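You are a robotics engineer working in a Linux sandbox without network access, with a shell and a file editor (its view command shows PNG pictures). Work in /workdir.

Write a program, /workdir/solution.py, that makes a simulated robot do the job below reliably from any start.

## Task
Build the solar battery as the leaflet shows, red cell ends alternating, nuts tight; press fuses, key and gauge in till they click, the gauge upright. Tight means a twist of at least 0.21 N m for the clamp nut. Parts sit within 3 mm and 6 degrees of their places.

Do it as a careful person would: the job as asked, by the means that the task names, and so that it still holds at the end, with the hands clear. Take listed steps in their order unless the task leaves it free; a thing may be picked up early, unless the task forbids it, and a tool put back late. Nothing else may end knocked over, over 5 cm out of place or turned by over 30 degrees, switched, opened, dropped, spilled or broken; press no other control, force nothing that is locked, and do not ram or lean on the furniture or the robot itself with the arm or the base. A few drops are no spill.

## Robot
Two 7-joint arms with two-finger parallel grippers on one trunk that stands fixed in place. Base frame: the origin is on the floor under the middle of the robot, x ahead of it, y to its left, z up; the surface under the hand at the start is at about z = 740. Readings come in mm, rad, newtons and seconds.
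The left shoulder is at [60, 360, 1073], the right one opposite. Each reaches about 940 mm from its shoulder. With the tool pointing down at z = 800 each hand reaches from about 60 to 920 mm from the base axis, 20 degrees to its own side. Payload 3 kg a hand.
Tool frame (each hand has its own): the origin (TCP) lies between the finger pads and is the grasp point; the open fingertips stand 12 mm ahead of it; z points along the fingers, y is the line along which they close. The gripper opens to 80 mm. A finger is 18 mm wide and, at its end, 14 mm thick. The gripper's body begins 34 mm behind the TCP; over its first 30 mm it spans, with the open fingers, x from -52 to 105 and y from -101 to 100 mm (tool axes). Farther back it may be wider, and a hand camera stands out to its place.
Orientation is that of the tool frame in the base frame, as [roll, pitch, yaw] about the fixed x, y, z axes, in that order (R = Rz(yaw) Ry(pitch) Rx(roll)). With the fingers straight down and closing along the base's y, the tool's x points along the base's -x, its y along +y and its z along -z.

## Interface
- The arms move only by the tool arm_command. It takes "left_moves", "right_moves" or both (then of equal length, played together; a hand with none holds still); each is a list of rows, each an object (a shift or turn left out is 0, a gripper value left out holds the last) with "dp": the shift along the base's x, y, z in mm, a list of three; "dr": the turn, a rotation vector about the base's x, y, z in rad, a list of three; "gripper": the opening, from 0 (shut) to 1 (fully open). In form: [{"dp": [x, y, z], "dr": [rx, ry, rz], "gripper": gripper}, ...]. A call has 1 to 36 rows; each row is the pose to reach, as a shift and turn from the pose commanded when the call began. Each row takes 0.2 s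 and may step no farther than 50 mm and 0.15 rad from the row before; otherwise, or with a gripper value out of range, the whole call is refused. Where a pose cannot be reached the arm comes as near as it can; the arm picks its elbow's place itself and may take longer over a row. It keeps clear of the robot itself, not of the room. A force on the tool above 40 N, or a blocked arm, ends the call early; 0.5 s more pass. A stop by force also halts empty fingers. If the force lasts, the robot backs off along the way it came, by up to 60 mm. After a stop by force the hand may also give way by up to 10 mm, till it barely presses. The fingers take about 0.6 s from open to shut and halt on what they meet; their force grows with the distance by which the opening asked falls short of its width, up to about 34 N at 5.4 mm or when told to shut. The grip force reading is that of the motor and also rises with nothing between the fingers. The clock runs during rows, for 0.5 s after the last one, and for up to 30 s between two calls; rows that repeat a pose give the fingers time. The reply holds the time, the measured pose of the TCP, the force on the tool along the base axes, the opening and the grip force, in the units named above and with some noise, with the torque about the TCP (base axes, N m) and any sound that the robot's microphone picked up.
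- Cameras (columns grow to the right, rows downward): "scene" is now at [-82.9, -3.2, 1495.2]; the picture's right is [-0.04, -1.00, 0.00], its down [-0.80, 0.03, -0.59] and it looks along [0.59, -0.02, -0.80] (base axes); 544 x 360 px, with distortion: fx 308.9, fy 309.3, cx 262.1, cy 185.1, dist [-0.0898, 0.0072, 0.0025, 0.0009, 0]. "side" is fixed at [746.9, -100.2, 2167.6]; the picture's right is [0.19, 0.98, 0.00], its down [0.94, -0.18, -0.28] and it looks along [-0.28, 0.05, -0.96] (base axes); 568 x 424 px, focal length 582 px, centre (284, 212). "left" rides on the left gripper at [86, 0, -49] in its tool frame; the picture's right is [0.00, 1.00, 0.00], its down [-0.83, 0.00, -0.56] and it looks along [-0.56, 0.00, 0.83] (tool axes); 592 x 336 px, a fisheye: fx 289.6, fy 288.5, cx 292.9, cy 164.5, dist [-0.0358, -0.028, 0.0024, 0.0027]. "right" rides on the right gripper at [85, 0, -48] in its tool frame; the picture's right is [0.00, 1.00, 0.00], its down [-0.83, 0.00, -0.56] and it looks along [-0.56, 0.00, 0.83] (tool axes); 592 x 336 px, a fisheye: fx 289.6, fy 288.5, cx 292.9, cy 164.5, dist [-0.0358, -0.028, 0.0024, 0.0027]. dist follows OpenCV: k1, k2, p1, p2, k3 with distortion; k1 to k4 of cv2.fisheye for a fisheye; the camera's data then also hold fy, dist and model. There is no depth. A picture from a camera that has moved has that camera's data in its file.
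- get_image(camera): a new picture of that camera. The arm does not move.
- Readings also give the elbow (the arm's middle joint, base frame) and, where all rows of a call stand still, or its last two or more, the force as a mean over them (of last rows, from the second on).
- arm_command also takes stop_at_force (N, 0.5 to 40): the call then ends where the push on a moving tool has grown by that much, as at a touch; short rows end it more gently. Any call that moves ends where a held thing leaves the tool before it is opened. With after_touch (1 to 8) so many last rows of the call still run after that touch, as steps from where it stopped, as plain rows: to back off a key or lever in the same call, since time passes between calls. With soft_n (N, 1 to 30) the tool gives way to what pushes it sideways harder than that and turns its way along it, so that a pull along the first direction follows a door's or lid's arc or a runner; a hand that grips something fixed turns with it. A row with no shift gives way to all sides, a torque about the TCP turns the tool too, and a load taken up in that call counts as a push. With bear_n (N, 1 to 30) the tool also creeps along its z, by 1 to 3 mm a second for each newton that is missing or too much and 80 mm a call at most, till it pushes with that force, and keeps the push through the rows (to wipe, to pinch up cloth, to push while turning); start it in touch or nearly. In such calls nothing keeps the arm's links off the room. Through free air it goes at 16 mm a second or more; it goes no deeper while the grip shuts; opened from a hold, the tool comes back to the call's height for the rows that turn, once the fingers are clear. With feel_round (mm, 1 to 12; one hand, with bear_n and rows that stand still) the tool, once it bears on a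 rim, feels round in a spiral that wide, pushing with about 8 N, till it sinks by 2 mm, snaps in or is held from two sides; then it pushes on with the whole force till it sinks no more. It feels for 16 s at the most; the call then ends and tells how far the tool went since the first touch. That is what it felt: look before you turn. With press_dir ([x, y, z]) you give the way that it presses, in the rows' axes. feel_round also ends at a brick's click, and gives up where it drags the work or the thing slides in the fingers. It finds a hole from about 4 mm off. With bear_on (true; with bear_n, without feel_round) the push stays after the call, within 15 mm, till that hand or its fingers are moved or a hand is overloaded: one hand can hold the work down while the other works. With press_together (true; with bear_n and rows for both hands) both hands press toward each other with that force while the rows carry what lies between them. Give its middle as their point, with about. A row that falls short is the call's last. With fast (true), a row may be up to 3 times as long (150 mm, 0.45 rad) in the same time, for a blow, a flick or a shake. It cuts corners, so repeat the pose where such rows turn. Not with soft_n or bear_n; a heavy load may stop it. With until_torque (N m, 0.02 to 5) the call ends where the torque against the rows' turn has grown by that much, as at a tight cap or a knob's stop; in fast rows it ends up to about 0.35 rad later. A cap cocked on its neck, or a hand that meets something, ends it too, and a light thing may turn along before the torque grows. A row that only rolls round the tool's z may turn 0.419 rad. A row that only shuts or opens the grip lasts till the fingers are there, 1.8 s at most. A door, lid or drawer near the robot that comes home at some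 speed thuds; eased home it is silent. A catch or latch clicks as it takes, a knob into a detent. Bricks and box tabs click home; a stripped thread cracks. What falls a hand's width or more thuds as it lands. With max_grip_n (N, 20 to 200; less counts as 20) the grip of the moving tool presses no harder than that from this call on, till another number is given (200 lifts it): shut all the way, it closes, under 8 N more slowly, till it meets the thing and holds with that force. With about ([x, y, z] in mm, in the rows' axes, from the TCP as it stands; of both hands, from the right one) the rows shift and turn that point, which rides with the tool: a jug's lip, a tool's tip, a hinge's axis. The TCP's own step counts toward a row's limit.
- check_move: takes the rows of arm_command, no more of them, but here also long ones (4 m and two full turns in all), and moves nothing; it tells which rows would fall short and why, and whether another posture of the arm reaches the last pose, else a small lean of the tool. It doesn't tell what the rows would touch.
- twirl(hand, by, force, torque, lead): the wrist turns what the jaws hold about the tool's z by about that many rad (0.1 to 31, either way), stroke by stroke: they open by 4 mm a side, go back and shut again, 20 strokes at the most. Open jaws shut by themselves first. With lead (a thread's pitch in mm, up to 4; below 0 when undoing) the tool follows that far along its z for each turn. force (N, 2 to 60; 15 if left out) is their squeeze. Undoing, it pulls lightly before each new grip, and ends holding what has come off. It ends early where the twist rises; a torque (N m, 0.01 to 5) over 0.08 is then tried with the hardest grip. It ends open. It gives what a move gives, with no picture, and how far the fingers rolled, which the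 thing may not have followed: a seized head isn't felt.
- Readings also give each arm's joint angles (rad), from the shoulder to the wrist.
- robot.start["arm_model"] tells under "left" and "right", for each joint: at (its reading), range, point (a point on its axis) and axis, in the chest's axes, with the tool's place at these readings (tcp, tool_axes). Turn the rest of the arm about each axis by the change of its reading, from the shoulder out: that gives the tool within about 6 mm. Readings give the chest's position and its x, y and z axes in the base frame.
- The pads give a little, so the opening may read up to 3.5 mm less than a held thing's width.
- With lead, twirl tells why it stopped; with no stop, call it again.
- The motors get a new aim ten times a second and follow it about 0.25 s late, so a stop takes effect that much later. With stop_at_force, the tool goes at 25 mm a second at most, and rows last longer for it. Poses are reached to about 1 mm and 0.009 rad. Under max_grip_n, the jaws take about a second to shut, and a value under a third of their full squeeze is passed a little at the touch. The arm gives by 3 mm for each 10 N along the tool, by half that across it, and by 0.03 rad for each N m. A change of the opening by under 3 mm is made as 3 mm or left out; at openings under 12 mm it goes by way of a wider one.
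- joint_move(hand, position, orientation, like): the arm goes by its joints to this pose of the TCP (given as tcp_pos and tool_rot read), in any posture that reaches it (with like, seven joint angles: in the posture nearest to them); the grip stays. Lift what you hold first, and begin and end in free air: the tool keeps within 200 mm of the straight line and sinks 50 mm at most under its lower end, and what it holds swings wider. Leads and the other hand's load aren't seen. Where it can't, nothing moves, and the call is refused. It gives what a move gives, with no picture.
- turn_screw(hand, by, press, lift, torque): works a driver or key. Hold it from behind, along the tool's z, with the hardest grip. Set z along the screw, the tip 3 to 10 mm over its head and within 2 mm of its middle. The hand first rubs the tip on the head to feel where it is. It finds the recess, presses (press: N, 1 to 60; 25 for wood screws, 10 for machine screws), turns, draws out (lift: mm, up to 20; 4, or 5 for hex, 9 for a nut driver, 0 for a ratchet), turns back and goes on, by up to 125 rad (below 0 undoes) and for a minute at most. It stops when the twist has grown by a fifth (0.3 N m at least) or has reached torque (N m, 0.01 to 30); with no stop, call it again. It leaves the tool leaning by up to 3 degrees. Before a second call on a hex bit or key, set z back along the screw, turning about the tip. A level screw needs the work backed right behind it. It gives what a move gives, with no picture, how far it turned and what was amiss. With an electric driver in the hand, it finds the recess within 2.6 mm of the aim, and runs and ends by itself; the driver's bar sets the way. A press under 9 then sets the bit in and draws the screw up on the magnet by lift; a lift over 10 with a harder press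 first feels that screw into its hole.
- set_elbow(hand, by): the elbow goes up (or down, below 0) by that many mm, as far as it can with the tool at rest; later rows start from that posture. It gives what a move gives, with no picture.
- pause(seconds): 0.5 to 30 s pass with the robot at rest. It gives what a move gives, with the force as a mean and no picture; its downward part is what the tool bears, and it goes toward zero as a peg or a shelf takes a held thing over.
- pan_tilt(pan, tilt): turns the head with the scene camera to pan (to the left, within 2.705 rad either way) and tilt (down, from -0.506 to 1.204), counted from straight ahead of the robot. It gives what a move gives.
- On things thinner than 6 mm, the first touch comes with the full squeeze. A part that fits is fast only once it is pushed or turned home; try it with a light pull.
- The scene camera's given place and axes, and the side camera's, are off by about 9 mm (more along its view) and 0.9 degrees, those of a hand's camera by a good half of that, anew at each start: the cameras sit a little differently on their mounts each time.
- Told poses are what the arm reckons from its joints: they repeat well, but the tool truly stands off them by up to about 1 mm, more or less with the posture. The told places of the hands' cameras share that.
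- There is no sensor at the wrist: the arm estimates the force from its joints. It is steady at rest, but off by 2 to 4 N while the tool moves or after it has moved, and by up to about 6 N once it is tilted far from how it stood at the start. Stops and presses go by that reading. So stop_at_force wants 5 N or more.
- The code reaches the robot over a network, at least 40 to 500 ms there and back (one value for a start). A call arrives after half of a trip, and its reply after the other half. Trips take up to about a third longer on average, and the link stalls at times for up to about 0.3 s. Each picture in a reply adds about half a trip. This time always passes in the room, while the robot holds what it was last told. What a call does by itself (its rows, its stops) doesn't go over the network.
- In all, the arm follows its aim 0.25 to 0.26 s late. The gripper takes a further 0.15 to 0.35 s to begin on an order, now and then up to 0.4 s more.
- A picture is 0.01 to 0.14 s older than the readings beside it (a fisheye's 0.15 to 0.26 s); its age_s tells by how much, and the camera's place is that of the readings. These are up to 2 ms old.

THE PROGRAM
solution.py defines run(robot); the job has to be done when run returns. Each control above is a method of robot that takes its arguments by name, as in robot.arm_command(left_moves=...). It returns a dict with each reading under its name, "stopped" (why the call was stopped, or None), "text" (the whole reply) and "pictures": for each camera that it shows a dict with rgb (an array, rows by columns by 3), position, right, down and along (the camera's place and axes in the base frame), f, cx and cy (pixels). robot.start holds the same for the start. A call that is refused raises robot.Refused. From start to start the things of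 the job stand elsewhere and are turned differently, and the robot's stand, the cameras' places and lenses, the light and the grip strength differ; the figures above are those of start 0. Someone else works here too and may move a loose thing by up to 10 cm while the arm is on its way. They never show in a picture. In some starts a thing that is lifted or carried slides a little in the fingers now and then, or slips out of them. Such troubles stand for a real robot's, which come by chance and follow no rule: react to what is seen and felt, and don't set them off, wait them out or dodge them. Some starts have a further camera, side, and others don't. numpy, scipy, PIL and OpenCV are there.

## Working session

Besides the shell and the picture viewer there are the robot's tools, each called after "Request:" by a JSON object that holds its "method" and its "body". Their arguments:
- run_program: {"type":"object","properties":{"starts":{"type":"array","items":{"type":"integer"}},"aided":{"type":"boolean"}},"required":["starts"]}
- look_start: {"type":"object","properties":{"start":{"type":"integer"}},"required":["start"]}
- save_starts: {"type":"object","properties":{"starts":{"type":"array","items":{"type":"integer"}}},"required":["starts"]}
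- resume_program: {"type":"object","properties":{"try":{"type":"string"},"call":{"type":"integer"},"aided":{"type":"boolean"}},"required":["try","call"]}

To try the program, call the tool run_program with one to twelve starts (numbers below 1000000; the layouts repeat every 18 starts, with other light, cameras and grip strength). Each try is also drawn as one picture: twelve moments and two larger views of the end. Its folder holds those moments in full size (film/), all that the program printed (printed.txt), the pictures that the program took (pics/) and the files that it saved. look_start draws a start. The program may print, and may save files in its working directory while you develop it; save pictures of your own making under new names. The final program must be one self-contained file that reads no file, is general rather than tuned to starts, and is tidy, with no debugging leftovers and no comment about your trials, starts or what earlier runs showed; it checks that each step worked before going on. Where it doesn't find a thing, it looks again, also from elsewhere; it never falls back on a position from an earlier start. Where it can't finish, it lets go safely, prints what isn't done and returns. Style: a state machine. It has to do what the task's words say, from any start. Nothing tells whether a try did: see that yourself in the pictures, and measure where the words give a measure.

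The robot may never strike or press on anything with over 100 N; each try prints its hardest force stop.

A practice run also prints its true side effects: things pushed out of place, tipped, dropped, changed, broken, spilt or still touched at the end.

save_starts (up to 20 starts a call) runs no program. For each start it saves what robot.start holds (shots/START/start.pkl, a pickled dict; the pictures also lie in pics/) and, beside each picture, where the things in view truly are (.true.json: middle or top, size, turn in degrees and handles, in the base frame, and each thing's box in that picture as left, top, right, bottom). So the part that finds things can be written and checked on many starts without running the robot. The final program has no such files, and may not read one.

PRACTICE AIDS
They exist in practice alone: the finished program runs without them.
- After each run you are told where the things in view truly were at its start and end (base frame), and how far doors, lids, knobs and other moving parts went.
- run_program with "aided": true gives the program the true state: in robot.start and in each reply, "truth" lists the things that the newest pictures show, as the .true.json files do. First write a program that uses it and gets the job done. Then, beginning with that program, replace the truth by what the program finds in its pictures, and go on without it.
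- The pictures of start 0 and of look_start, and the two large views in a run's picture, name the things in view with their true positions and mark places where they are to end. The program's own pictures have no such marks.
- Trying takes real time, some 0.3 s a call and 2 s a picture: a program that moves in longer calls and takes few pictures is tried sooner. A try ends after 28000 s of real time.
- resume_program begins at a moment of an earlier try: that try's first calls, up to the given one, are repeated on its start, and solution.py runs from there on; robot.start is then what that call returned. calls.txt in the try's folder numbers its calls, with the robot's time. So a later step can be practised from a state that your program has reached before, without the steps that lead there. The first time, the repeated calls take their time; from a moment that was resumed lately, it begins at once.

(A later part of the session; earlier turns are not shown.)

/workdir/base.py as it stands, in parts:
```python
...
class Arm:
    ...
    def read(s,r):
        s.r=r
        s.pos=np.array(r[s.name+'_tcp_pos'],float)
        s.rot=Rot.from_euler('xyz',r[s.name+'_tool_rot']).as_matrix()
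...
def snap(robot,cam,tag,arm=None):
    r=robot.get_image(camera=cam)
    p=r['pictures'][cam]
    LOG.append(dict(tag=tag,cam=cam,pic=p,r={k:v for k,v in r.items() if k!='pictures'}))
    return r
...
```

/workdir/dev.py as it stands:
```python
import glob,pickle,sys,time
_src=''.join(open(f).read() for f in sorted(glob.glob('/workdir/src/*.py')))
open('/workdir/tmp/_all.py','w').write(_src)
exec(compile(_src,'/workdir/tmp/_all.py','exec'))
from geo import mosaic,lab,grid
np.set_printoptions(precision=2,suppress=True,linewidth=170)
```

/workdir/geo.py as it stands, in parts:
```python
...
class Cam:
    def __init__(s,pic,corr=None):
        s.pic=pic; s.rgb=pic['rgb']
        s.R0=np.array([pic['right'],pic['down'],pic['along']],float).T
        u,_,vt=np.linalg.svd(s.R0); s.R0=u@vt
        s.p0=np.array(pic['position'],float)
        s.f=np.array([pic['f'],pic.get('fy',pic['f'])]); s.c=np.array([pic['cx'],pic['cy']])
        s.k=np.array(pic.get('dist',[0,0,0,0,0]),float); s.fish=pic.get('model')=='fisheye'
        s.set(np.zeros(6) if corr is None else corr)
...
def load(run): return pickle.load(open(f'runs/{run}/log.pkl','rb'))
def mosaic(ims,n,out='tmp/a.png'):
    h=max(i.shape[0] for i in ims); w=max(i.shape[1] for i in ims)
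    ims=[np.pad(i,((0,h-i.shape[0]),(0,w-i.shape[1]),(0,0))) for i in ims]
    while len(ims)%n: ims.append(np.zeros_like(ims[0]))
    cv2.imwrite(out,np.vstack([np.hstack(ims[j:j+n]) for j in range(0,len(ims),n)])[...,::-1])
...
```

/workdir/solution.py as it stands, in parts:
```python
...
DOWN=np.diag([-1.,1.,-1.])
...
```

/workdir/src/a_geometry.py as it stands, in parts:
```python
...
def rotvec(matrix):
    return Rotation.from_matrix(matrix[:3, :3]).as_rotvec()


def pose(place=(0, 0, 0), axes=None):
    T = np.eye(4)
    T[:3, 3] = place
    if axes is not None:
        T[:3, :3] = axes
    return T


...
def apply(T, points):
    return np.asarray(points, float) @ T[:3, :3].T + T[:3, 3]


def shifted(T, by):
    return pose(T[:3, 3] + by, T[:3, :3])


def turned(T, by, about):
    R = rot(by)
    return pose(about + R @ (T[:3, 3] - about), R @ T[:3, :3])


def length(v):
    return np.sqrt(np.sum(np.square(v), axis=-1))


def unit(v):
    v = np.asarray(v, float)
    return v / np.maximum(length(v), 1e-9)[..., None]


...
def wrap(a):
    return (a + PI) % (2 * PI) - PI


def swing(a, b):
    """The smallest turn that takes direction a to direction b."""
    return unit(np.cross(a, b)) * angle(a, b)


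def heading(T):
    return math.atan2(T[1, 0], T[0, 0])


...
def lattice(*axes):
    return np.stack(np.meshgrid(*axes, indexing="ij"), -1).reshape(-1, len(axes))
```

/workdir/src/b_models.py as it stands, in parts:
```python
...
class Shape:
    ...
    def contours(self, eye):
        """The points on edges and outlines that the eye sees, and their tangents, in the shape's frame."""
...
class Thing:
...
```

```bash
cd /workdir; cat > src/c_hand.py <<'E'

# ---------------------------------------------------------------- the hand's own shape, in its tool frame

CAMERA_PLACE, CAMERA_PITCH = np.array([85.5, 0.0, -48.5]), 0.597
CAMERA_AXIS = np.array([-math.sin(CAMERA_PITCH), 0.0, math.cos(CAMERA_PITCH)])
FINGERTIP, FULL_OPENING = 12.0, 80.0


class Hull:
    """A convex piece of the hand, given by cross sections (z, x from, x to, y from, y to)."""

    def __init__(self, *sections):
        self.corners = np.array([(x, y, z) for z, x0, x1, y0, y1 in sections for x in (x0, x1) for y in (y0, y1)], float)
        self.planes = np.unique(ConvexHull(self.corners).equations.round(5), axis=0)
        self.low, self.high = self.corners.min(0), self.corners.max(0)
        rings = self.corners.reshape(-1, 4, 3)
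        pairs = [(r[i], r[j]) for r in rings for i, j in ((0, 1), (1, 3), (3, 2), (2, 0))]
        pairs += [(a[i], b[i]) for a, b in zip(rings, rings[1:]) for i in range(4)]
        self.wire = np.vstack([np.linspace(a, b, int(length(a - b) / 5) + 2) for a, b in pairs])

    def distance(self, points):
        return (points @ self.planes[:, :3].T + self.planes[:, 3]).max(-1)

    def hides(self, points, eye, margin):
        height = self.planes[:, :3] @ eye + self.planes[:, 3] - margin
        slope = (points - eye) @ self.planes[:, :3].T
        t = -height / np.where(np.abs(slope) < 1e-9, 1e-9, slope)
        enter, leave = np.where(slope < 0, t, 0).max(1), np.where(slope >= 0, t, 1).min(1)
        return enter < np.minimum(leave, 1)


FINGERS = {side: [Hull(*[(z, -x, x, side * y0, side * y1) for z, x, y0, y1 in piece]) for piece in (
    [(FINGERTIP, 8.5, 0, 13), (-6, 9.5, 0, 13.5)],
    [(-6, 9.5, 6, 13.5), (-23, 10.5, 11, 24.5), (-34, 10.5, 11, 24.5)])] for side in (-1, 1)}
PALM = Hull((-33, -11, 11, -91, 91), (-48, -15, 15, -102, 102), (-72, -21, 21, -104, 104), (-97, -22, 22, -92, 92))
BODY = [PALM,
        Hull((-41, -53, -28, -18, 18), (-86, -53, -28, -18, 18)),
        Hull((-44, 86, 95, -14, 14), (-59, 69, 106, -14, 14), (-76, 72, 90, -14, 14)),
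        Hull((-60, 68, 80, -6, 6), (-82, 20, 30, -6, 6), (-94, 20, 34, -6, 6), (-72, 70, 82, -6, 6)),
        Hull((-76, -34, 34, -34, 34), (-100, -46, 46, -46, 46), (-112, -46, 46, -46, 46)),
        Hull((-112, -76, 76, -76, 76), (-260, -100, 100, -100, 100))]


def hand_pieces(opening):
    """The hand's hulls, each with its shift: the four of the fingers first."""
    return ([(hull, Y * side * opening / 2) for side, hulls in FINGERS.items() for hull in hulls]
            + [(hull, np.zeros(3)) for hull in BODY])

E
cat > src/d_vision.py <<'E'

# ---------------------------------------------------------------- pictures

def ramp(value, zero, one):
    return np.clip((value - zero) / (one - zero), 0, 1)


def band(value, a, b, c, d):
    return ramp(value, a, b) * ramp(value, d, c)


class Lens:
    """What is learnt about one camera: how it truly sits on its mount, and how it shows the table's green."""

    def __init__(self):
        self.mount = np.zeros(6)
        self.greens = []

    def balance(self, rgb):
        hue, saturation, value = cv2.split(cv2.cvtColor(rgb, cv2.COLOR_RGB2HSV))
        table = (hue > 38) & (hue < 80) & (saturation > 35) & (value > 30) & (value < 215)
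        if table.mean() > 0.08 or not self.greens:
            self.greens.append(np.median(rgb[table], 0) if table.any() else np.array([92.0, 110.0, 84.0]))
        cast = np.median([g / g[1] for g in self.greens], 0)
        return np.array([0.835, 1.0, 0.765]) / cast * 110 / np.median([g[1] for g in self.greens])


class View:
    """A picture and the camera that took it. hands are the (pose, opening) of the hands that may hide things."""

    def __init__(self, picture, lens, hands=()):
        self.lens, self.hands = lens, hands
        self.image = (picture["rgb"] * lens.balance(picture["rgb"])).astype(np.float32)
        u, _, vt = np.linalg.svd(np.array([picture["right"], picture["down"], picture["along"]], float).T)
        self.told = pose(picture["position"], u @ vt)
        self.focal = np.array([picture["f"], picture.get("fy", picture["f"])], float)
        self.centre = np.array([picture["cx"], picture["cy"]], float)
        self.dist = np.array(picture.get("dist", np.zeros(5)), float)
        self.fisheye = picture.get("model") == "fisheye"
        self._colours = None

    @property
    def T(self):
        return self.told @ pose(self.lens.mount[:3], rot(self.lens.mount[3:]))

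    @property
    def eye(self):
        return apply(self.told, self.lens.mount[:3])

    def project(self, points):
        """Pixels of the points; those outside the lens's field fall far outside the picture."""
        q = apply(inv(self.T), points)
        k, radius = self.dist, length(q[..., :2])
        off_axis = np.arctan2(radius, q[..., 2])
        if self.fisheye:
            t2 = off_axis ** 2
            bent = off_axis * (1 + t2 * (k[0] + t2 * (k[1] + t2 * (k[2] + t2 * k[3]))))
            m = q[..., :2] * (bent / np.maximum(radius, 1e-9))[..., None]
        else:
            x, y = (q[..., i] / np.maximum(q[..., 2], 1) for i in (0, 1))
            r2 = x * x + y * y
            g = 1 + r2 * (k[0] + r2 * (k[1] + r2 * k[4]))
            m = np.stack([x * g + 2 * k[2] * x * y + k[3] * (r2 + 2 * x * x),
                          y * g + k[2] * (r2 + 2 * y * y) + 2 * k[3] * x * y], -1)
        return np.where((off_axis < 0.98)[..., None], m * self.focal + self.centre, -1000.0)

    def slopes(self, points):
        """The points' pixels, and how these change per mm along each base axis."""
        pixels = self.project(points + np.vstack([np.zeros(3), 0.01 * np.eye(3)])[:, None])
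        return pixels[0], np.moveaxis(pixels[1:] - pixels[0], 0, -1) / 0.01

    def inside(self, pixels, border=3):
        rows, columns = self.image.shape[:2]
        return np.all((pixels > border) & (pixels < [columns - 1 - border, rows - 1 - border]), -1)

    def sees(self, points, things=(), margin=1.5):
        """Which points are in the picture and hidden neither by a hand nor by one of the things."""
        seen, eye = self.inside(self.project(points)), self.eye
        for T, opening in self.hands:
            local, own_eye = apply(inv(T), points), apply(inv(T), eye)
            pieces = hand_pieces(opening)
            for hull, shift in pieces[:5] if length(own_eye - CAMERA_PLACE) < 30 else pieces:
                seen[seen] = ~hull.hides(local[seen] - shift, own_eye - shift, margin)
        for thing in things:
            seen[seen] = ~thing.hides(points[seen], eye)
        return seen

    @property
    def colours(self):
        """For each pixel, how well it fits each of COLOURS, from 0 to 255."""
        if self._colours is None:
            rgb = cv2.GaussianBlur(self.image, (0, 0), 0.7)
            hue = (cv2.cvtColor(rgb, cv2.COLOR_RGB2HSV)[..., 0] + 60) % 360 - 60
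            value = rgb.max(-1)
            depth = (value - rgb.min(-1)) / (value + 10)
            green = (rgb[..., 1] - (rgb[..., 0] + rgb[..., 2]) / 2) / (value + 10)
            plain = ramp(depth, 0.3, 0.2) * ramp(green, 0.11, 0.06)
            self._colours = (255 * np.stack([
                band(hue, 68, 82, 165, 185) * ramp(green, 0.06, 0.11),
                band(hue, -35, -22, 9, 15) * ramp(depth, 0.22, 0.36),
                band(hue, 9, 15, 36, 44) * ramp(depth, 0.4, 0.54),
                band(hue, 32, 39, 54, 60) * ramp(depth, 0.38, 0.52),
                band(hue, 47, 54, 72, 82) * ramp(depth, 0.3, 0.42),
                band(hue, 180, 195, 240, 255) * ramp(depth, 0.26, 0.4),
                band(hue, 8, 15, 38, 48) * band(depth, 0.18, 0.28, 0.58, 0.7),
                plain * ramp(value, 95, 70),
                plain * band(value, 25, 45, 150, 185),
                plain * ramp(value, 95, 135)])).astype(np.uint8)
        return self._colours

    def likeness(self, pixels, paints):
        """How well the pixels fit the colours of these numbers, from 0 to 1."""
        _, rows, columns = self.colours.shape
        u = np.clip(np.rint(pixels[..., 0]).astype(int), 0, columns - 1)
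        v = np.clip(np.rint(pixels[..., 1]).astype(int), 0, rows - 1)
        return self.colours[paints, v, u] / 255.0

    def sample(self, pixels):
        flat = pixels.reshape(len(pixels), -1, 2).astype(np.float32)
        colours = cv2.remap(self.image, flat, None, cv2.INTER_CUBIC, borderMode=cv2.BORDER_REPLICATE)
        return colours.reshape(*pixels.shape[:-1], 3)


# ---------------------------------------------------------------- poses from edges

@dataclass
class Edges:
    """A model's edge points in one view: how far off the picture's edges lie, in pixels across each edge."""
    points: np.ndarray
    slope: np.ndarray
    offset: np.ndarray
    trust: np.ndarray


def find_edges(view, shape, T, others, reach):
    """Looks up to reach pixels to both sides of each edge point that the view should show."""
    local, tangents = shape.contours(apply(inv(T), view.eye))
    points = apply(T, local)
    seen = view.sees(points + 0.5 * unit(view.eye - points), others)
    points, tangents = points[seen], tangents[seen] @ T[:3, :3].T
    pixels, slopes = view.slopes(points)
    along = np.einsum("nij,nj->ni", slopes, tangents)
    keep = (length(along) > 0.25 * np.abs(slopes).max((1, 2), initial=0)) & (np.abs(slopes).max((1, 2), initial=0) < 20)
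    if keep.sum() < 3:
        return Edges(np.zeros((0, 3)), np.zeros((0, 3)), np.zeros(0), np.zeros(0))
    points, pixels, slopes, along = points[keep], pixels[keep], slopes[keep], unit(along[keep])
    across = along[:, ::-1] * [1, -1]
    steps = np.arange(-round(2 * reach) - 3, round(2 * reach) + 4) / 2
    grid = (pixels[:, None, None] + steps[:, None, None] * across[:, None, None]
            + np.array([-1.0, 0.0, 1.0])[:, None] * along[:, None, None])
    profile = ndimage.gaussian_filter1d(view.sample(grid).mean(2), 0.8, axis=1, mode="nearest")
    change = length(profile[:, 2:] - profile[:, :-2])
    before, here, after, steps = change[:, :-2], change[:, 1:-1], change[:, 2:], steps[2:-2]
    contrast = here / (25 + 0.25 * profile[:, 2:-2].mean(-1))
    merit = np.sqrt(contrast) * np.exp(-0.5 * (steps / (0.8 * reach)) ** 2) * ((here >= before) & (here > after))
    pick = np.arange(len(points)), merit.argmax(1)
    bend = np.minimum(before[pick] - 2 * here[pick] + after[pick], -1e-6)
    offset = steps[pick[1]] + 0.5 * np.clip(0.5 * (before[pick] - after[pick]) / bend, -0.5, 0.5)
    trust = ramp(contrast[pick], 0.06, 0.35) * (merit[pick] > 0)
    return Edges(points, np.einsum("ni,nij->nj", across, slopes), offset, trust)


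def weights(edges, reach):
    return edges.trust / (1 + (edges.offset / (0.3 * reach)) ** 2) ** 2


@dataclass
class Leeway:
    """How far a pose may be from what was expected: shifts along and turns about some axes."""
    shift: tuple
    turn: tuple
    axes: np.ndarray = field(default_factory=lambda: np.eye(3))

    def stiffness(self):
        frame = np.kron(np.eye(2), self.axes)
        return frame @ np.diag(1 / np.square([*self.shift, *self.turn])) @ frame.T


STANDING = Leeway((30, 30, 0.15), (0.001, 0.001, 0.5))
LOOSE = Leeway((10, 10, 4), (0.2, 0.2, 0.3))


def pose_rows(edges, middle):
    return np.hstack([edges.slope, np.cross(edges.points - middle, edges.slope)])


def pose_error(shape, T, expected):
    return np.r_[apply(T, shape.middle) - apply(expected, shape.middle), rotvec(T @ inv(expected))]


def nudged(shape, T, step):
    return shifted(turned(T, step[3:], apply(T, shape.middle)), step[:3])


def fit(shape, expected, views, leeway, others=(), reaches=(5, 4, 3, 2, 2, 1.5, 1.5)):
    """The pose near the expected one at which the shape's edges lie best on those in the views."""
    T, stiffness = expected, leeway.stiffness()
    for reach in reaches:
        normal, pull = stiffness.copy(), -stiffness @ pose_error(shape, T, expected)
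        for view in views:
            edges = find_edges(view, shape, T, others, reach)
            rows = pose_rows(edges, apply(T, shape.middle))
            weighted = rows.T * weights(edges, reach)
            normal += weighted @ rows
            pull += weighted @ edges.offset
        T = nudged(shape, T, np.linalg.solve(normal, pull))
    return T


def edge_match(shape, T, views, others=()):
    """The share of the shape's edge points in sight that lie on an edge of the picture, and their number."""
    found = [find_edges(view, shape, T, others, 2) for view in views]
    hits = np.concatenate([e.trust * np.exp(-0.5 * (e.offset / 0.7) ** 2) for e in found])
    return hits.sum() / max(len(hits), 1), len(hits)


def calibrate(lens, views, things, reaches):
    """Fits a camera's mount together with the standing things that its views show."""
    starts, n = [thing.T for thing in things], len(things)
    mount_stiffness = np.diag(1 / np.square([8, 8, 15, 0.02, 0.02, 0.02]))
    for reach in reaches:
        normal, pull = np.zeros((6 * n + 6, 6 * n + 6)), np.zeros(6 * n + 6)
        normal[:6, :6], pull[:6] = mount_stiffness, -mount_stiffness @ lens.mount
        for k, (thing, start) in enumerate(zip(things, starts)):
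            own = np.arange(6 * k + 6, 6 * k + 12)
            stiffness = Leeway((30, 30, 0.5), (0.001, 0.001, 0.5)).stiffness()
            normal[np.ix_(own, own)] += stiffness
            pull[own] -= stiffness @ pose_error(thing.shape, thing.T, start)
            for view in views:
                edges = find_edges(view, thing.shape, thing.T, [t for t in things if t is not thing], reach)
                of_mount = -pose_rows(edges, view.eye) @ np.kron(np.eye(2), view.told[:3, :3])
                rows, used = np.hstack([of_mount, pose_rows(edges, thing.middle)]), np.r_[0:6, own]
                weighted = rows.T * weights(edges, reach)
                normal[np.ix_(used, used)] += weighted @ rows
                pull[used] += weighted @ edges.offset
        step = np.linalg.solve(normal, pull)
        lens.mount = lens.mount + step[:6]
        for k, thing in enumerate(things):
            thing.T = nudged(thing.shape, thing.T, step[6 * k + 6:6 * k + 12])


# ---------------------------------------------------------------- poses from colour

def colour_match(shape, T, views, others=(), shifts=np.zeros((1, 3)), most=260):
    """For each shift of the pose: the pixels that have the shape's colours, and the pixels that it covers."""
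    good, covered = np.zeros(len(shifts)), 0.0
    for view in views:
        eye = apply(inv(T), view.eye)
        facing = np.sum(unit(eye - shape.skin) * shape.normal, 1)
        k = np.flatnonzero(facing > 0.1)
        stride = max(1, len(k) / most)
        k = k[np.unique((np.arange(len(k) / stride) * 0.61803 % 1 * len(k)).astype(int))] if stride > 1 else k
        k = k[~shape.hides(shape.skin[k] + 0.3 * shape.normal[k], eye)]
        points = apply(T, shape.skin[k] + 0.3 * shape.normal[k])
        seen = view.sees(points, others)
        if seen.any():
            k, points = k[seen], points[seen]
            pixels, slopes = view.slopes(points)
            area = stride * shape.area[k] * facing[k] * (view.focal[0] / length(points - view.eye)) ** 2
            good += view.likeness(pixels + np.einsum("nij,sj->sni", slopes, shifts), shape.paint[k]) @ area
            covered += area.sum()
    return good, covered


def resting(shape, axes, at, level):
    """The pose in which the shape, turned so, lies on a level with its middle over a point."""
    T = pose(axes=axes)
    return shifted(T, [*(at[:2] - apply(T, shape.middle)[:2]), level - apply(T, shape.hull)[:, 2].min()])


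def placements(shape, rest, at, level, views, others, radius, turns):
    """The shape in one of its rests at each turn about the vertical, shifted to where its colours fit best."""
    stride = max(radius / 5, 1.5)
    shifts = lattice(*[np.arange(-radius, radius + 0.1, stride)] * 2, [0])
    found = []
    for turn in turns:
        T = resting(shape, rot(Z * turn) @ rest, at, level)
        good, covered = colour_match(shape, T, views, others, shifts)
        found.append((2 * good.max() - covered, shifted(T, shifts[good.argmax()])))
    return found


def find_case(view):
    """The case's rough pose, from the row of three labels on it; None if the view doesn't show that."""
    xs, ys = np.arange(200, 900, 3.0), np.arange(-400, 450, 3.0)
    pixels = view.project(lattice(xs, ys, [TABLE_Z + DECK]))
    best = (0.3, None)
    maps = {c: cv2.blur((view.likeness(pixels, COLOURS.index(c)) * view.inside(pixels)).reshape(len(xs), -1), (9, 3))
            for c in (*FUSE_Y, "grey")}
    for turn in np.arange(-0.8, 0.81, 0.05):
        R = rot(Z * turn)
        spots = [(c, (0, y - FUSE_Y["blue"], 0)) for c, y in FUSE_Y.items()] + [("grey", (45, y, 0)) for y in (0, -120)]
        score = np.min([ndimage.shift(maps[c], -(R @ at)[:2] / 3, order=0) for c, at in spots], 0)
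        i, j = np.unravel_index(score.argmax(), score.shape)
        if score[i, j] > best[0]:
            best = (score[i, j], pose([xs[i], ys[j], TABLE_Z] - R @ [SOCKET_X - 23, FUSE_Y["blue"], 0], R))
    if best[1] is None:
        return None
    turns = heading(best[1]) + np.arange(-0.15, 0.16, 0.03)
    at = apply(best[1], CASE.middle)
    return max(placements(CASE, np.eye(3), at, TABLE_Z, [view], (), 15, turns), key=lambda p: p[0])[1]

E
cat >> dev.py <<'E'
def draw(view,things,scale=2,others=(),crop=None,flip=True):
    im=cv2.resize(np.clip(view.image,0,255).astype(np.uint8),None,fx=scale,fy=scale,interpolation=cv2.INTER_CUBIC)
    allp=[]
    for t in things:
        P=apply(t.T,t.shape.contours(apply(inv(t.T),view.eye))[0])
        P=P[view.sees(P+0.5*unit(view.eye-P),[o for o in list(things)+list(others) if o is not t])]
        uv=(view.project(P)+0.5)*scale-0.5; allp.append(uv)
        for u,v in uv: cv2.circle(im,(int(round(u*4)),int(round(v*4))),3,(255,0,255),-1,cv2.LINE_AA,2)
    if crop is not None:
        c=((view.project(np.array(crop[0],float))+0.5)*scale).astype(int); r=crop[1]
        im=cv2.getRectSubPix(im,(2*r,2*r),(float(c[0]),float(c[1])))
    return np.ascontiguousarray(im[::-1,::-1]) if flip and view.fisheye else im
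PAL=np.array([(0,90,0),(255,0,0),(255,130,0),(255,255,0),(160,255,60),(0,80,255),(190,140,100),(90,0,110),(128,128,128),(255,255,255)])
def classes(view):
    c=view.colours; return (PAL[c.argmax(0)]*(c.max(0)[...,None]/255)).astype(np.uint8)
E
cat > t1.py <<'E'
from dev import *
ims=[]
for i in range(18):
    s=pickle.load(open(f'shots/{i}/start.pkl','rb'))
    v=View(s['pictures']['scene'],Lens()); t=time.time()
    T=find_case(v)
    if T is None: print(i,None); continue
    T2=fit(CASE,T,[v],STANDING,reaches=(3,2,2,1.5))
    print(i,T[:3,3],round(heading(T),2),T2[:3,3],round(heading(T2),3),edge_match(CASE,T2,[v]),round(time.time()-t,2))
    if i in (0,8,14): ims+= [draw(v,[Thing(CASE,T2)],1.5)[100:420,100:700],cv2.resize(classes(v),None,fx=1.5,fy=1.5)[100:420,100:700]]
mosaic(ims,2)
E
python3 t1.py
```

```text
0 [512.98   8.14 740.  ] 0.03 [514.02   8.17 739.99] 0.039 (np.float64(0.7831500699109957), 775) 0.22
1 None
2 None
3 None
4 None
5 [573.31 150.06 740.  ] -0.02 [574.64 151.02 740.04] -0.004 (np.float64(0.7317677650562505), 806) 0.27
6 None
7 None
8 None
9 [522.32 -13.8  740.  ] 0.01 [521.62 -14.57 740.02] 0.007 (np.float64(0.7355413370888786), 775) 0.23
10 None
11 None
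12 None
13 None
14 None
15 [525. -47. 740.] 0.0 [525.83 -46.78 740.01] -0.003 (np.float64(0.7984107527644431), 790) 0.2
16 None
17 None
```

View /workdir/tmp/a.png

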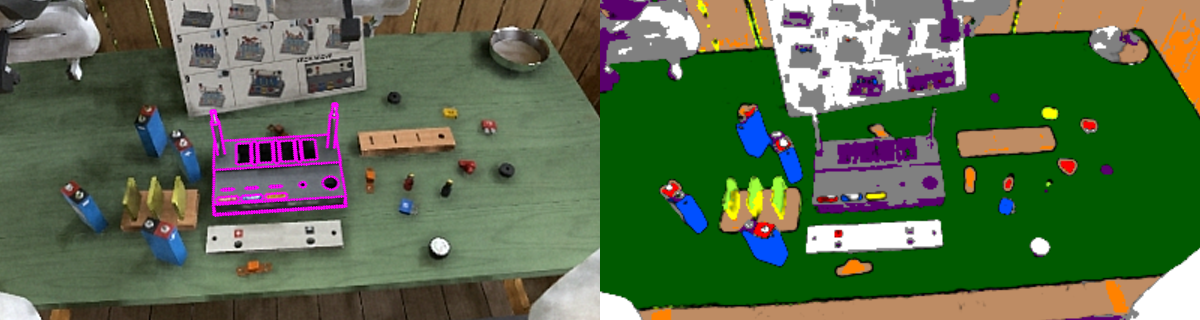

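```bash
cd /workdir; python3 - <<'E'
s=open('src/d_vision.py').read()
i=s.index('def find_case')
s=s[:i]+'''def find_case(view):
    """The case's rough pose, from its grey deck and dark pockets amid the table; None if the view doesn't show it."""
    grid = lattice(np.arange(200, 950, 5.0), np.arange(-500, 550, 5.0), [TABLE_Z + 36])
    pixels = view.project(grid)
    maps = {c: (view.likeness(pixels, COLOURS.index(c)) * view.inside(pixels)).reshape(150, -1)
            for c in ("table", "grey", "black")}
    maps["pocket"], maps["around"] = maps["black"] * (1 - maps["grey"] / 2), 1 - np.maximum(maps["grey"], maps["black"])
    around = lattice(*[np.arange(-200, 201, 5.0)] * 2, [0])
    guesses = []
    for turn in np.arange(-0.8, 0.81, 0.08):
        x, y, _ = (around @ rot(Z * turn)).T
        body = (np.abs(x + 38) < 75) & (np.abs(y) < 125)
        pockets = (np.abs(x) < 27) & (np.abs(y) < 80)
        zones = {"grey": body & ~pockets, "pocket": pockets, "around": ~body & (np.abs(x + 45) < 110) & (np.abs(y) < 150)}
        score = np.prod([cv2.filter2D(maps[c], -1, zone.reshape(81, 81) / zone.sum()) for c, zone in zones.items()], 0)
        guesses.append((score.max(), pose([*grid[score.argmax(), :2], TABLE_Z], rot(Z * turn))))
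    guesses.sort(key=lambda guess: -guess[0])
    poses = [fit(CASE, T, [view], STANDING, reaches=(5, 4, 3, 3, 2, 2)) for _, T in guesses[:5]]
    matches = [edge_match(CASE, T, [view]) for T in poses]
    (match, count), T = max(zip(matches, poses), key=lambda pair: pair[0])
    return T if match > 0.5 and count > 300 else None

'''
open('src/d_vision.py','w').write(s)
E
python3 t1.py
```

```text
0 [514.07   7.82 739.99] 0.04 [514.09   8.09 739.98] 0.039 (np.float64(0.7840483877395041), 775) 0.49
1 [625.08  15.73 740.02] -0.01 [624.77  16.45 740.03] -0.007 (np.float64(0.6078751924419674), 776) 0.49
2 [571.71 -42.63 739.99] 0.04 [571.72 -42.82 739.98] 0.034 (np.float64(0.7921264918530196), 803) 0.51
3 [563.29 112.73 740.02] 0.02 [563.17 112.16 740.04] 0.015 (np.float64(0.6840708772608028), 803) 0.53
4 [635.36 151.88 740.02] -0.01 [635.23 152.55 740.04] -0.011 (np.float64(0.6680729248122347), 806) 0.49
5 [575.57 151.57 740.04] -0.0 [575.31 151.77 740.07] 0.004 (np.float64(0.7536927128117806), 806) 0.47
6 [585.81   9.78 740.03] -0.01 [585.51   9.75 740.06] -0.005 (np.float64(0.7359083507497008), 776) 0.45
7 [524.86  -9.38 740.02] -0.01 [524.61  -9.13 740.04] -0.004 (np.float64(0.7438656194621314), 775) 0.52
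8 [573.05 164.38 740.02] 0.01 [573.01 164.16 740.04] 0.003 (np.float64(0.6949971772418674), 806) 0.5
9 [521.58 -15.18 740.04] 0.0 [521.5  -15.09 740.06] 0.003 (np.float64(0.7464966540997601), 775) 0.49
10 [621.69 134.92 740.01] -0.02 [621.66 134.87 740.02] -0.016 (np.float64(0.7409109113602963), 806) 0.5
11 [531.66 126.66 740.  ] -0.01 [531.54 126.62 740.01] -0.01 (np.float64(0.7603158899694272), 805) 0.49
12 [613.89 -57.81 740.02] 0.01 [613.99 -58.15 740.04] 0.004 (np.float64(0.7575553662042112), 794) 0.49
13 [511.88 -11.56 739.98] 0.02 [512.   -11.67 739.97] 0.017 (np.float64(0.7693596704185267), 776) 0.5
14 [602.58  96.75 739.97] 0.02 [602.57  97.15 739.96] 0.019 (np.float64(0.7495777358386378), 803) 0.44
15 [525.55 -46.58 740.01] 0.0 [525.9  -46.71 740.02] -0.003 (np.float64(0.7992938502256703), 790) 0.43
16 [662.34  59.3  739.99] 0.01 [662.44  59.66 739.98] 0.005 (np.float64(0.719668889046414), 795) 0.46
17 [505.97  10.12 739.97] -0.0 [506.06  10.31 739.96] -0.002 (np.float64(0.6784645360990399), 775) 0.47
```

```bash
cd /workdir; cat > src/e_arm.py <<'E'

# ---------------------------------------------------------------- an arm

ROW_SHIFT, ROW_TURN, MOST_ROWS = 45.0, 0.135, 36


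class Trouble(Exception):
    """A step did not go as planned; the state machine looks again and tries anew."""


def yaw_and_tilt(T):
    """A tool's orientation as a turn about the vertical from DOWN, followed by a tilt."""
    tilt = swing(-Z, T[:3, 2])
    return heading(rot(-tilt) @ T[:3, :3] @ DOWN), tilt


def between(A, B, winding=0, shift=ROW_SHIFT, turn=ROW_TURN):
    """Evenly spaced tool poses after A up to B; winding adds full turns about the vertical."""
    (yaw_a, tilt_a), (yaw_b, tilt_b) = yaw_and_tilt(A), yaw_and_tilt(B)
    yaw, way = wrap(yaw_b - yaw_a) + 2 * PI * winding, B[:3, 3] - A[:3, 3]
    lean = max(length(tilt_a), length(tilt_b))
    swept = math.hypot(yaw, length(tilt_b - tilt_a)) * (1 + 0.25 * lean)
    n = max(1, math.ceil(length(way) / shift), math.ceil(swept / turn))
    return [pose(A[:3, 3] + way * t, rot(tilt_a + (tilt_b - tilt_a) * t) @ rot(Z * (yaw_a + yaw * t)) @ DOWN)
            for t in np.arange(1, n + 1) / n]


class Arm:
    def __init__(self, robot, name):
        self.robot, self.name, self.side = robot, name, 1 if name == "left" else -1
        model = robot.start["arm_model"][name]
        chest = pose(robot.start["chest position"], np.array(robot.start["chest axes"]).T)
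        self.zero, self.limits = np.array(model["at"]), np.array(model["range"])
        self.pivots, self.axes = apply(chest, model["point"]), unit(model["axis"]) @ chest[:3, :3].T
        self.home = chest @ pose(model["tcp"], np.array(model["tool_axes"]).T)
        self.lens = Lens()
        self.held, self.in_hand = None, None
        self.read(robot.start)
        self.aim = self.T

    def read(self, reply):
        own = {key[len(self.name) + 1:]: value for key, value in reply.items() if key.startswith(self.name + "_")}
        self.T = pose(own["tcp_pos"], Rotation.from_euler("xyz", own["tool_rot"]).as_matrix())
        self.joints, self.opening = np.array(own["joint angles"]), own["grip_width"]
        self.force, self.torque = np.array(own["contact_force"]), np.array(own["torque"])
        self.text = reply["text"]
        if self.held:
            self.held.T = self.T @ self.in_hand

    def forward(self, joints):
        """The tool's pose at these joint angles, and how it moves (shifts in units of 300 mm) with each joint."""
        R, at, pivots, axes = np.eye(3), np.zeros(3), [], []
        for pivot, axis, turn in zip(self.pivots, self.axes, joints - self.zero):
            pivots.append(R @ pivot + at)
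            axes.append(R @ axis)
            R = R @ rot(axis * turn)
            at = pivots[-1] - R @ pivot
        T = pose(at, R) @ self.home
        return T, np.hstack([np.cross(axes, T[:3, 3] - pivots) / 300, axes]).T

    def follow(self, joints, poses):
        """The joint angles after moving through the poses, or None if one is out of comfortable reach."""
        spare = np.array([0.15, 0.15, 0.15, 0.08, 0.15, 0.1, 0.25])
        low, high = np.minimum(self.limits[:, 0] + spare, joints), np.maximum(self.limits[:, 1] - spare, joints)
        low[3] = min(0.6, joints[3])
        for goal in poses:
            for _ in range(8):
                T, jacobian = self.forward(joints)
                error = np.r_[(goal[:3, 3] - T[:3, 3]) / 300, cv2.Rodrigues(goal[:3, :3] @ T[:3, :3].T)[0][:, 0]]
                if length(error) < 0.01:
                    break
                step = jacobian.T @ np.linalg.solve(jacobian @ jacobian.T + 0.002 * np.eye(6), error)
                joints = np.clip(joints + step, low, high)
            else:
                return None
        return joints

    def course(self, joints, A, B):
        """The winding by which the tool gets from A to B, and the joint angles there; None if there is no way."""
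        turn = wrap(yaw_and_tilt(B)[0] - yaw_and_tilt(A)[0])
        for winding in (0, -int(np.sign(turn))):
            wrist = joints[6] + self.side * (turn + 2 * PI * winding)
            if self.limits[6, 0] - 1.5 < wrist < self.limits[6, 1] + 1.5:
                there = self.follow(joints, between(A, B, winding, 150, 0.5))
                if there is not None:
                    return winding, there
        return None

    def play(self, poses, opening=None, **options):
        """Moves through the poses. Returns why the robot stopped early, or None."""
        while poses:
            turns = np.cumsum([length(rotvec(b @ inv(a))) for a, b in zip([self.aim] + poses, poses)])
            n = min(MOST_ROWS, int(np.searchsorted(turns, 3.0)))
            rows = [{"dp": (T[:3, 3] - self.aim[:3, 3]).tolist(), "dr": rotvec(T @ inv(self.aim)).tolist()}
                    for T in poses[:n]]
            if opening is not None:
                rows[0]["gripper"] = float(np.clip(opening / FULL_OPENING, 0, 1))
            reply = self.robot.arm_command(**{self.name + "_moves": rows}, **options)
            self.read(reply)
            self.aim, poses = poses[n - 1], poses[n:]
            stopped = reply["stopped"] or ("out of reach" if "out of reach" in self.text else None)
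            if stopped or "bear_n" in options or "soft_n" in options:
                self.aim = self.T
            if stopped:
                return stopped
        return None

    def travel(self, poses, opening=None):
        """Moves through free air and comes to rest."""
        stopped = self.play(poses + poses[-1:], opening)
        if length(self.T[:3, 3] - self.aim[:3, 3]) > 3:
            self.aim, stopped = self.T, stopped or "fell short"
        if stopped:
            raise Trouble(f"the {self.name} arm was stopped: {stopped}")

    def line(self, goal, opening=None, shift=ROW_SHIFT):
        self.travel(between(self.aim, goal, shift=shift), opening)

E
cat > devrun.py <<'E'

# ================= development only =================
import pickle as _pk, time as _tm, traceback as _tb
class Recorder:
    def __init__(s,robot):
        s._r=robot; s.start=robot.start; s.Refused=robot.Refused; s.log=[('start',{},robot.start)]; s.n=0
    def __getattr__(s,name):
        if name.startswith('_'): raise AttributeError(name)
        f=getattr(s._r,name)
        def call(**kw):
            s.n+=1
            r=f(**kw); s.log.append((name,kw,r))
            t=' | '.join(l for l in r.get('text','').split('\n') if l and not l.startswith(('time_s','left_','right_','chest','head pan','left joints','right joints','taken')))
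            if t and VERBOSE: print(f'   [{s.n}] {name}:',t[:420])
            return r
        return call
    def dump(s): _pk.dump(s.log,open('rec.pkl','wb'))
VERBOSE=True
E
cat > build.py <<'E'
import glob,sys
src=''.join(open(f).read() for f in sorted(glob.glob('/workdir/src/*.py')))
for f in sys.argv[1:]: src+=open(f).read()
open('/workdir/solution.py','w').write(src)
compile(src,'solution.py','exec')
E
cat > ex2.py <<'E'
def camera_pose(target, distance, yaw, lean):
    axes = rot(Z * yaw) @ rot(Y * (CAMERA_PITCH - lean)) @ DOWN
    return pose(target - axes @ (distance * CAMERA_AXIS + CAMERA_PLACE), axes)
def run(robot):
    robot=Recorder(robot)
    try:
        arms=[Arm(robot,'right'),Arm(robot,'left')]
        T=find_case(View(robot.start['pictures']['scene'],Lens()))
        def go(a,G):
            c=a.course(a.joints,a.aim,G)
            if c is None: print('no way',a.name,G[:3,3]); return False
            try: a.travel(between(a.aim,G,c[0]))
            except Trouble as e: print(e); return False
            if np.abs(a.joints-c[1]).max()>0.25: print('q',np.round(a.joints,2),np.round(c[1],2))
            return True
        def park(a): return pose([420,a.side*max(330,a.side*T[1,3]+480),1080],DOWN)
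        go(arms[1],park(arms[1]))
        for a in arms:
            s=a.side
            for x,y in [(-190,400),(-60,400),(70,400),(180,400),(180,150),(70,150),(-60,150),(-190,150)]:
                if go(a,camera_pose(apply(T,[x,s*y,0]),300,0,0.15)): robot.get_image(camera=a.name)
            for d,yaw,lean in [(290,0.9,0.55),(290,0,0.7),(270,-1.2,0.35),(250,-2.5,0.2)]:
                if go(a,camera_pose(apply(T,[-40,0,35]),d,s*yaw,lean)): robot.get_image(camera=a.name)
            go(a,park(a))
        robot.get_image(camera='scene')
    finally:
        robot.dump()
E
python3 build.py devrun.py ex2.py
```

```text
(no output)
```

Request:
{"method": "run_program", "body": {"starts": [0,1,2]}}

```text
start 0: the program ran to its end; ended at 65 s after 52 calls; force stops 0; side effects: none; picture: runs/006_start0/film.png
truly, at the start (base frame, mm): battery cell middle [319.0, 203.0, 798.0], turned -23.0 degrees; battery cell middle [402.0, 362.0, 798.0], turned 139.0 degrees; battery cell middle [584.0, 258.0, 798.0], turned 74.0 degrees; battery cell middle [509.0, 181.0, 798.0], turned -58.0 degrees; insulating plate middle [417.0, 275.0, 782.0], turned -92.0 degrees; copper link middle [606.0, -7.0, 749.0], turned -133.0 degrees; insulating plate middle [415.0, 230.0, 782.0], turned -92.0 degrees; copper link middle [283.0, 52.0, 749.0], turned 96.0 degrees; insulating plate middle [413.0, 185.0, 782.0], turned -92.0 degrees; copper link middle [462.0, -184.0, 749.0], turned -8.0 degrees; red terminal middle [440.0, -258.0, 761.0], turned -73.0 degrees; black terminal middle [418.0, -328.0, 761.0], turned -132.0 degrees; pressure plate middle [342.0, 13.0, 746.0], turned -91.0 degrees; clamp nut middle [458.0, -466.0, 748.0], turned 126.0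 degrees; clamp nut middle [684.0, -277.0, 748.0], turned -178.0 degrees; red fuse middle [583.0, -472.0, 744.0], turned 82.0 degrees
truly, at the end (base frame, mm): battery cell middle [319.0, 203.0, 798.0], turned -23.0 degrees; battery cell middle [402.0, 362.0, 798.0], turned 139.0 degrees; battery cell middle [584.0, 258.0, 798.0], turned 74.0 degrees; battery cell middle [509.0, 181.0, 798.0], turned -58.0 degrees; insulating plate middle [417.0, 275.0, 782.0], turned -92.0 degrees; copper link middle [606.0, -7.0, 749.0], turned -133.0 degrees; insulating plate middle [415.0, 230.0, 782.0], turned -92.0 degrees; copper link middle [283.0, 52.0, 749.0], turned 96.0 degrees; insulating plate middle [413.0, 185.0, 782.0], turned -92.0 degrees; copper link middle [462.0, -184.0, 749.0], turned -8.0 degrees; red terminal middle [440.0, -258.0, 761.0], turned -73.0 degrees; black terminal middle [418.0, -328.0, 761.0], turned -132.0 degrees; pressure plate middle [342.0, 13.0, 746.0], turned -91.0 degrees; clamp nut middle [458.0, -466.0, 748.0], turned 126.0 degrees; clamp nut middle [684.0, -277.0, 748.0], turned -178.0 degrees; red fuse middle [583.0, -472.0, 744.0], turned 82.0 degrees

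start 1: the program ran to its end; ended at 75 s after 44 calls; force stops 0; side effects: none; picture: runs/006_start1/film.png
truly, at the start (base frame, mm): battery cell middle [580.0, 462.0, 798.0], turned -173.0 degrees; battery cell middle [707.0, 40.0, 798.0], turned 35.0 degrees; battery cell middle [603.0, 231.0, 798.0], turned 110.0 degrees; battery cell middle [692.0, 377.0, 798.0], turned 169.0 degrees; insulating plate middle [492.0, 329.0, 782.0], turned -99.0 degrees; copper link middle [463.0, -299.0, 749.0], turned -16.0 degrees; insulating plate middle [485.0, 285.0, 782.0], turned -99.0 degrees; copper link middle [487.0, -216.0, 749.0], turned 105.0 degrees; insulating plate middle [478.0, 240.0, 782.0], turned -99.0 degrees; copper link middle [801.0, -392.0, 749.0], turned -69.0 degrees; red terminal middle [441.0, -174.0, 761.0], turned 112.0 degrees; black terminal middle [710.0, -196.0, 761.0], turned -13.0 degrees; pressure plate middle [410.0, 54.0, 746.0], turned 88.0 degrees; clamp nut middle [651.0, -493.0, 748.0], turned -6.0 degrees; clamp nut middle [389.0, -209.0, 748.0], turned -116.0 degrees; red fuse middle [492.0, -478.0, 744.0], turned -127.0 degrees
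truly, at the end (base frame, mm): battery cell middle [580.0, 462.0, 798.0], turned -173.0 degrees; battery cell middle [707.0, 40.0, 798.0], turned 35.0 degrees; battery cell middle [603.0, 231.0, 798.0], turned 110.0 degrees; battery cell middle [692.0, 377.0, 798.0], turned 169.0 degrees; insulating plate middle [492.0, 329.0, 782.0], turned -99.0 degrees; copper link middle [463.0, -299.0, 749.0], turned -16.0 degrees; insulating plate middle [485.0, 285.0, 782.0], turned -99.0 degrees; copper link middle [487.0, -216.0, 749.0], turned 105.0 degrees; insulating plate middle [478.0, 240.0, 782.0], turned -99.0 degrees; copper link middle [801.0, -392.0, 749.0], turned -69.0 degrees; red terminal middle [441.0, -174.0, 761.0], turned 112.0 degrees; black terminal middle [710.0, -196.0, 761.0], turned -13.0 degrees; pressure plate middle [410.0, 54.0, 746.0], turned 88.0 degrees; clamp nut middle [651.0, -493.0, 748.0], turned -6.0 degrees; clamp nut middle [389.0, -209.0, 748.0], turned -116.0 degrees; red fuse middle [492.0, -478.0, 744.0], turned -127.0 degrees
no way right [ 814.07035415 -385.30010401  955.95980866]
no way right [ 815.51716773 -135.30429062  955.9636677 ]
no way left [818.70015761 414.68649885 955.97215758]
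no way left [817.25334403 164.69068546 955.96829854]

start 2: the program ran to its end; ended at 59 s after 46 calls; force stops 0; side effects: none; picture: runs/006_start2/film.png
truly, at the start (base frame, mm): battery cell middle [639.0, 82.0, 798.0], turned -1.0 degrees; battery cell middle [574.0, 182.0, 798.0], turned -26.0 degrees; battery cell middle [440.0, 351.0, 798.0], turned 146.0 degrees; battery cell middle [735.0, 227.0, 798.0], turned -138.0 degrees; insulating plate middle [352.0, 229.0, 782.0], turned -79.0 degrees; copper link middle [430.0, -448.0, 749.0], turned -174.0 degrees; insulating plate middle [361.0, 185.0, 782.0], turned -79.0 degrees; copper link middle [527.0, -235.0, 749.0], turned -87.0 degrees; insulating plate middle [369.0, 140.0, 782.0], turned -79.0 degrees; copper link middle [451.0, -242.0, 749.0], turned -136.0 degrees; red terminal middle [479.0, -322.0, 761.0], turned 85.0 degrees; black terminal middle [322.0, -272.0, 761.0], turned -145.0 degrees; pressure plate middle [371.0, -43.0, 746.0], turned -97.0 degrees; clamp nut middle [367.0, -201.0, 748.0], turned 0.0 degrees; clamp nut middle [373.0, -286.0, 748.0], turned -170.0 degrees; red fuse middle [327.0, -126.0, 751.0], turned -97.0 degrees
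truly, at the end (base frame, mm): battery cell middle [639.0, 82.0, 798.0], turned -1.0 degrees; battery cell middle [574.0, 182.0, 798.0], turned -26.0 degrees; battery cell middle [440.0, 351.0, 798.0], turned 146.0 degrees; battery cell middle [735.0, 227.0, 798.0], turned -138.0 degrees; insulating plate middle [352.0, 229.0, 782.0], turned -79.0 degrees; copper link middle [430.0, -448.0, 749.0], turned -174.0 degrees; insulating plate middle [361.0, 185.0, 782.0], turned -79.0 degrees; copper link middle [527.0, -235.0, 749.0], turned -87.0 degrees; insulating plate middle [369.0, 140.0, 782.0], turned -79.0 degrees; copper link middle [451.0, -242.0, 749.0], turned -136.0 degrees; red terminal middle [479.0, -322.0, 761.0], turned 85.0 degrees; black terminal middle [322.0, -272.0, 761.0], turned -145.0 degrees; pressure plate middle [371.0, -43.0, 746.0], turned -97.0 degrees; clamp nut middle [367.0, -201.0, 748.0], turned 0.0 degrees; clamp nut middle [373.0, -286.0, 748.0], turned -170.0 degrees; red fuse middle [327.0, -126.0, 751.0], turned -97.0 degrees
no way right [ 777.1282899  -435.97412922  955.99406631]
no way right [ 768.23216915 -186.13246305  955.96442652]
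no way left [757.55682425 113.67753636 955.92885876]
```

```bash
cd /workdir; ls runs; du -sh runs/*; df -h . | tail -1
```

```text
002_start0
003_start0
004_start0
005_start0
006_start0
006_start1
006_start2
12M	runs/002_start0
38M	runs/003_start0
35M	runs/004_start0
25M	runs/005_start0
30M	runs/006_start0
27M	runs/006_start1
27M	runs/006_start2
/dev/vda        252G  1.7G   80G   2% /
```

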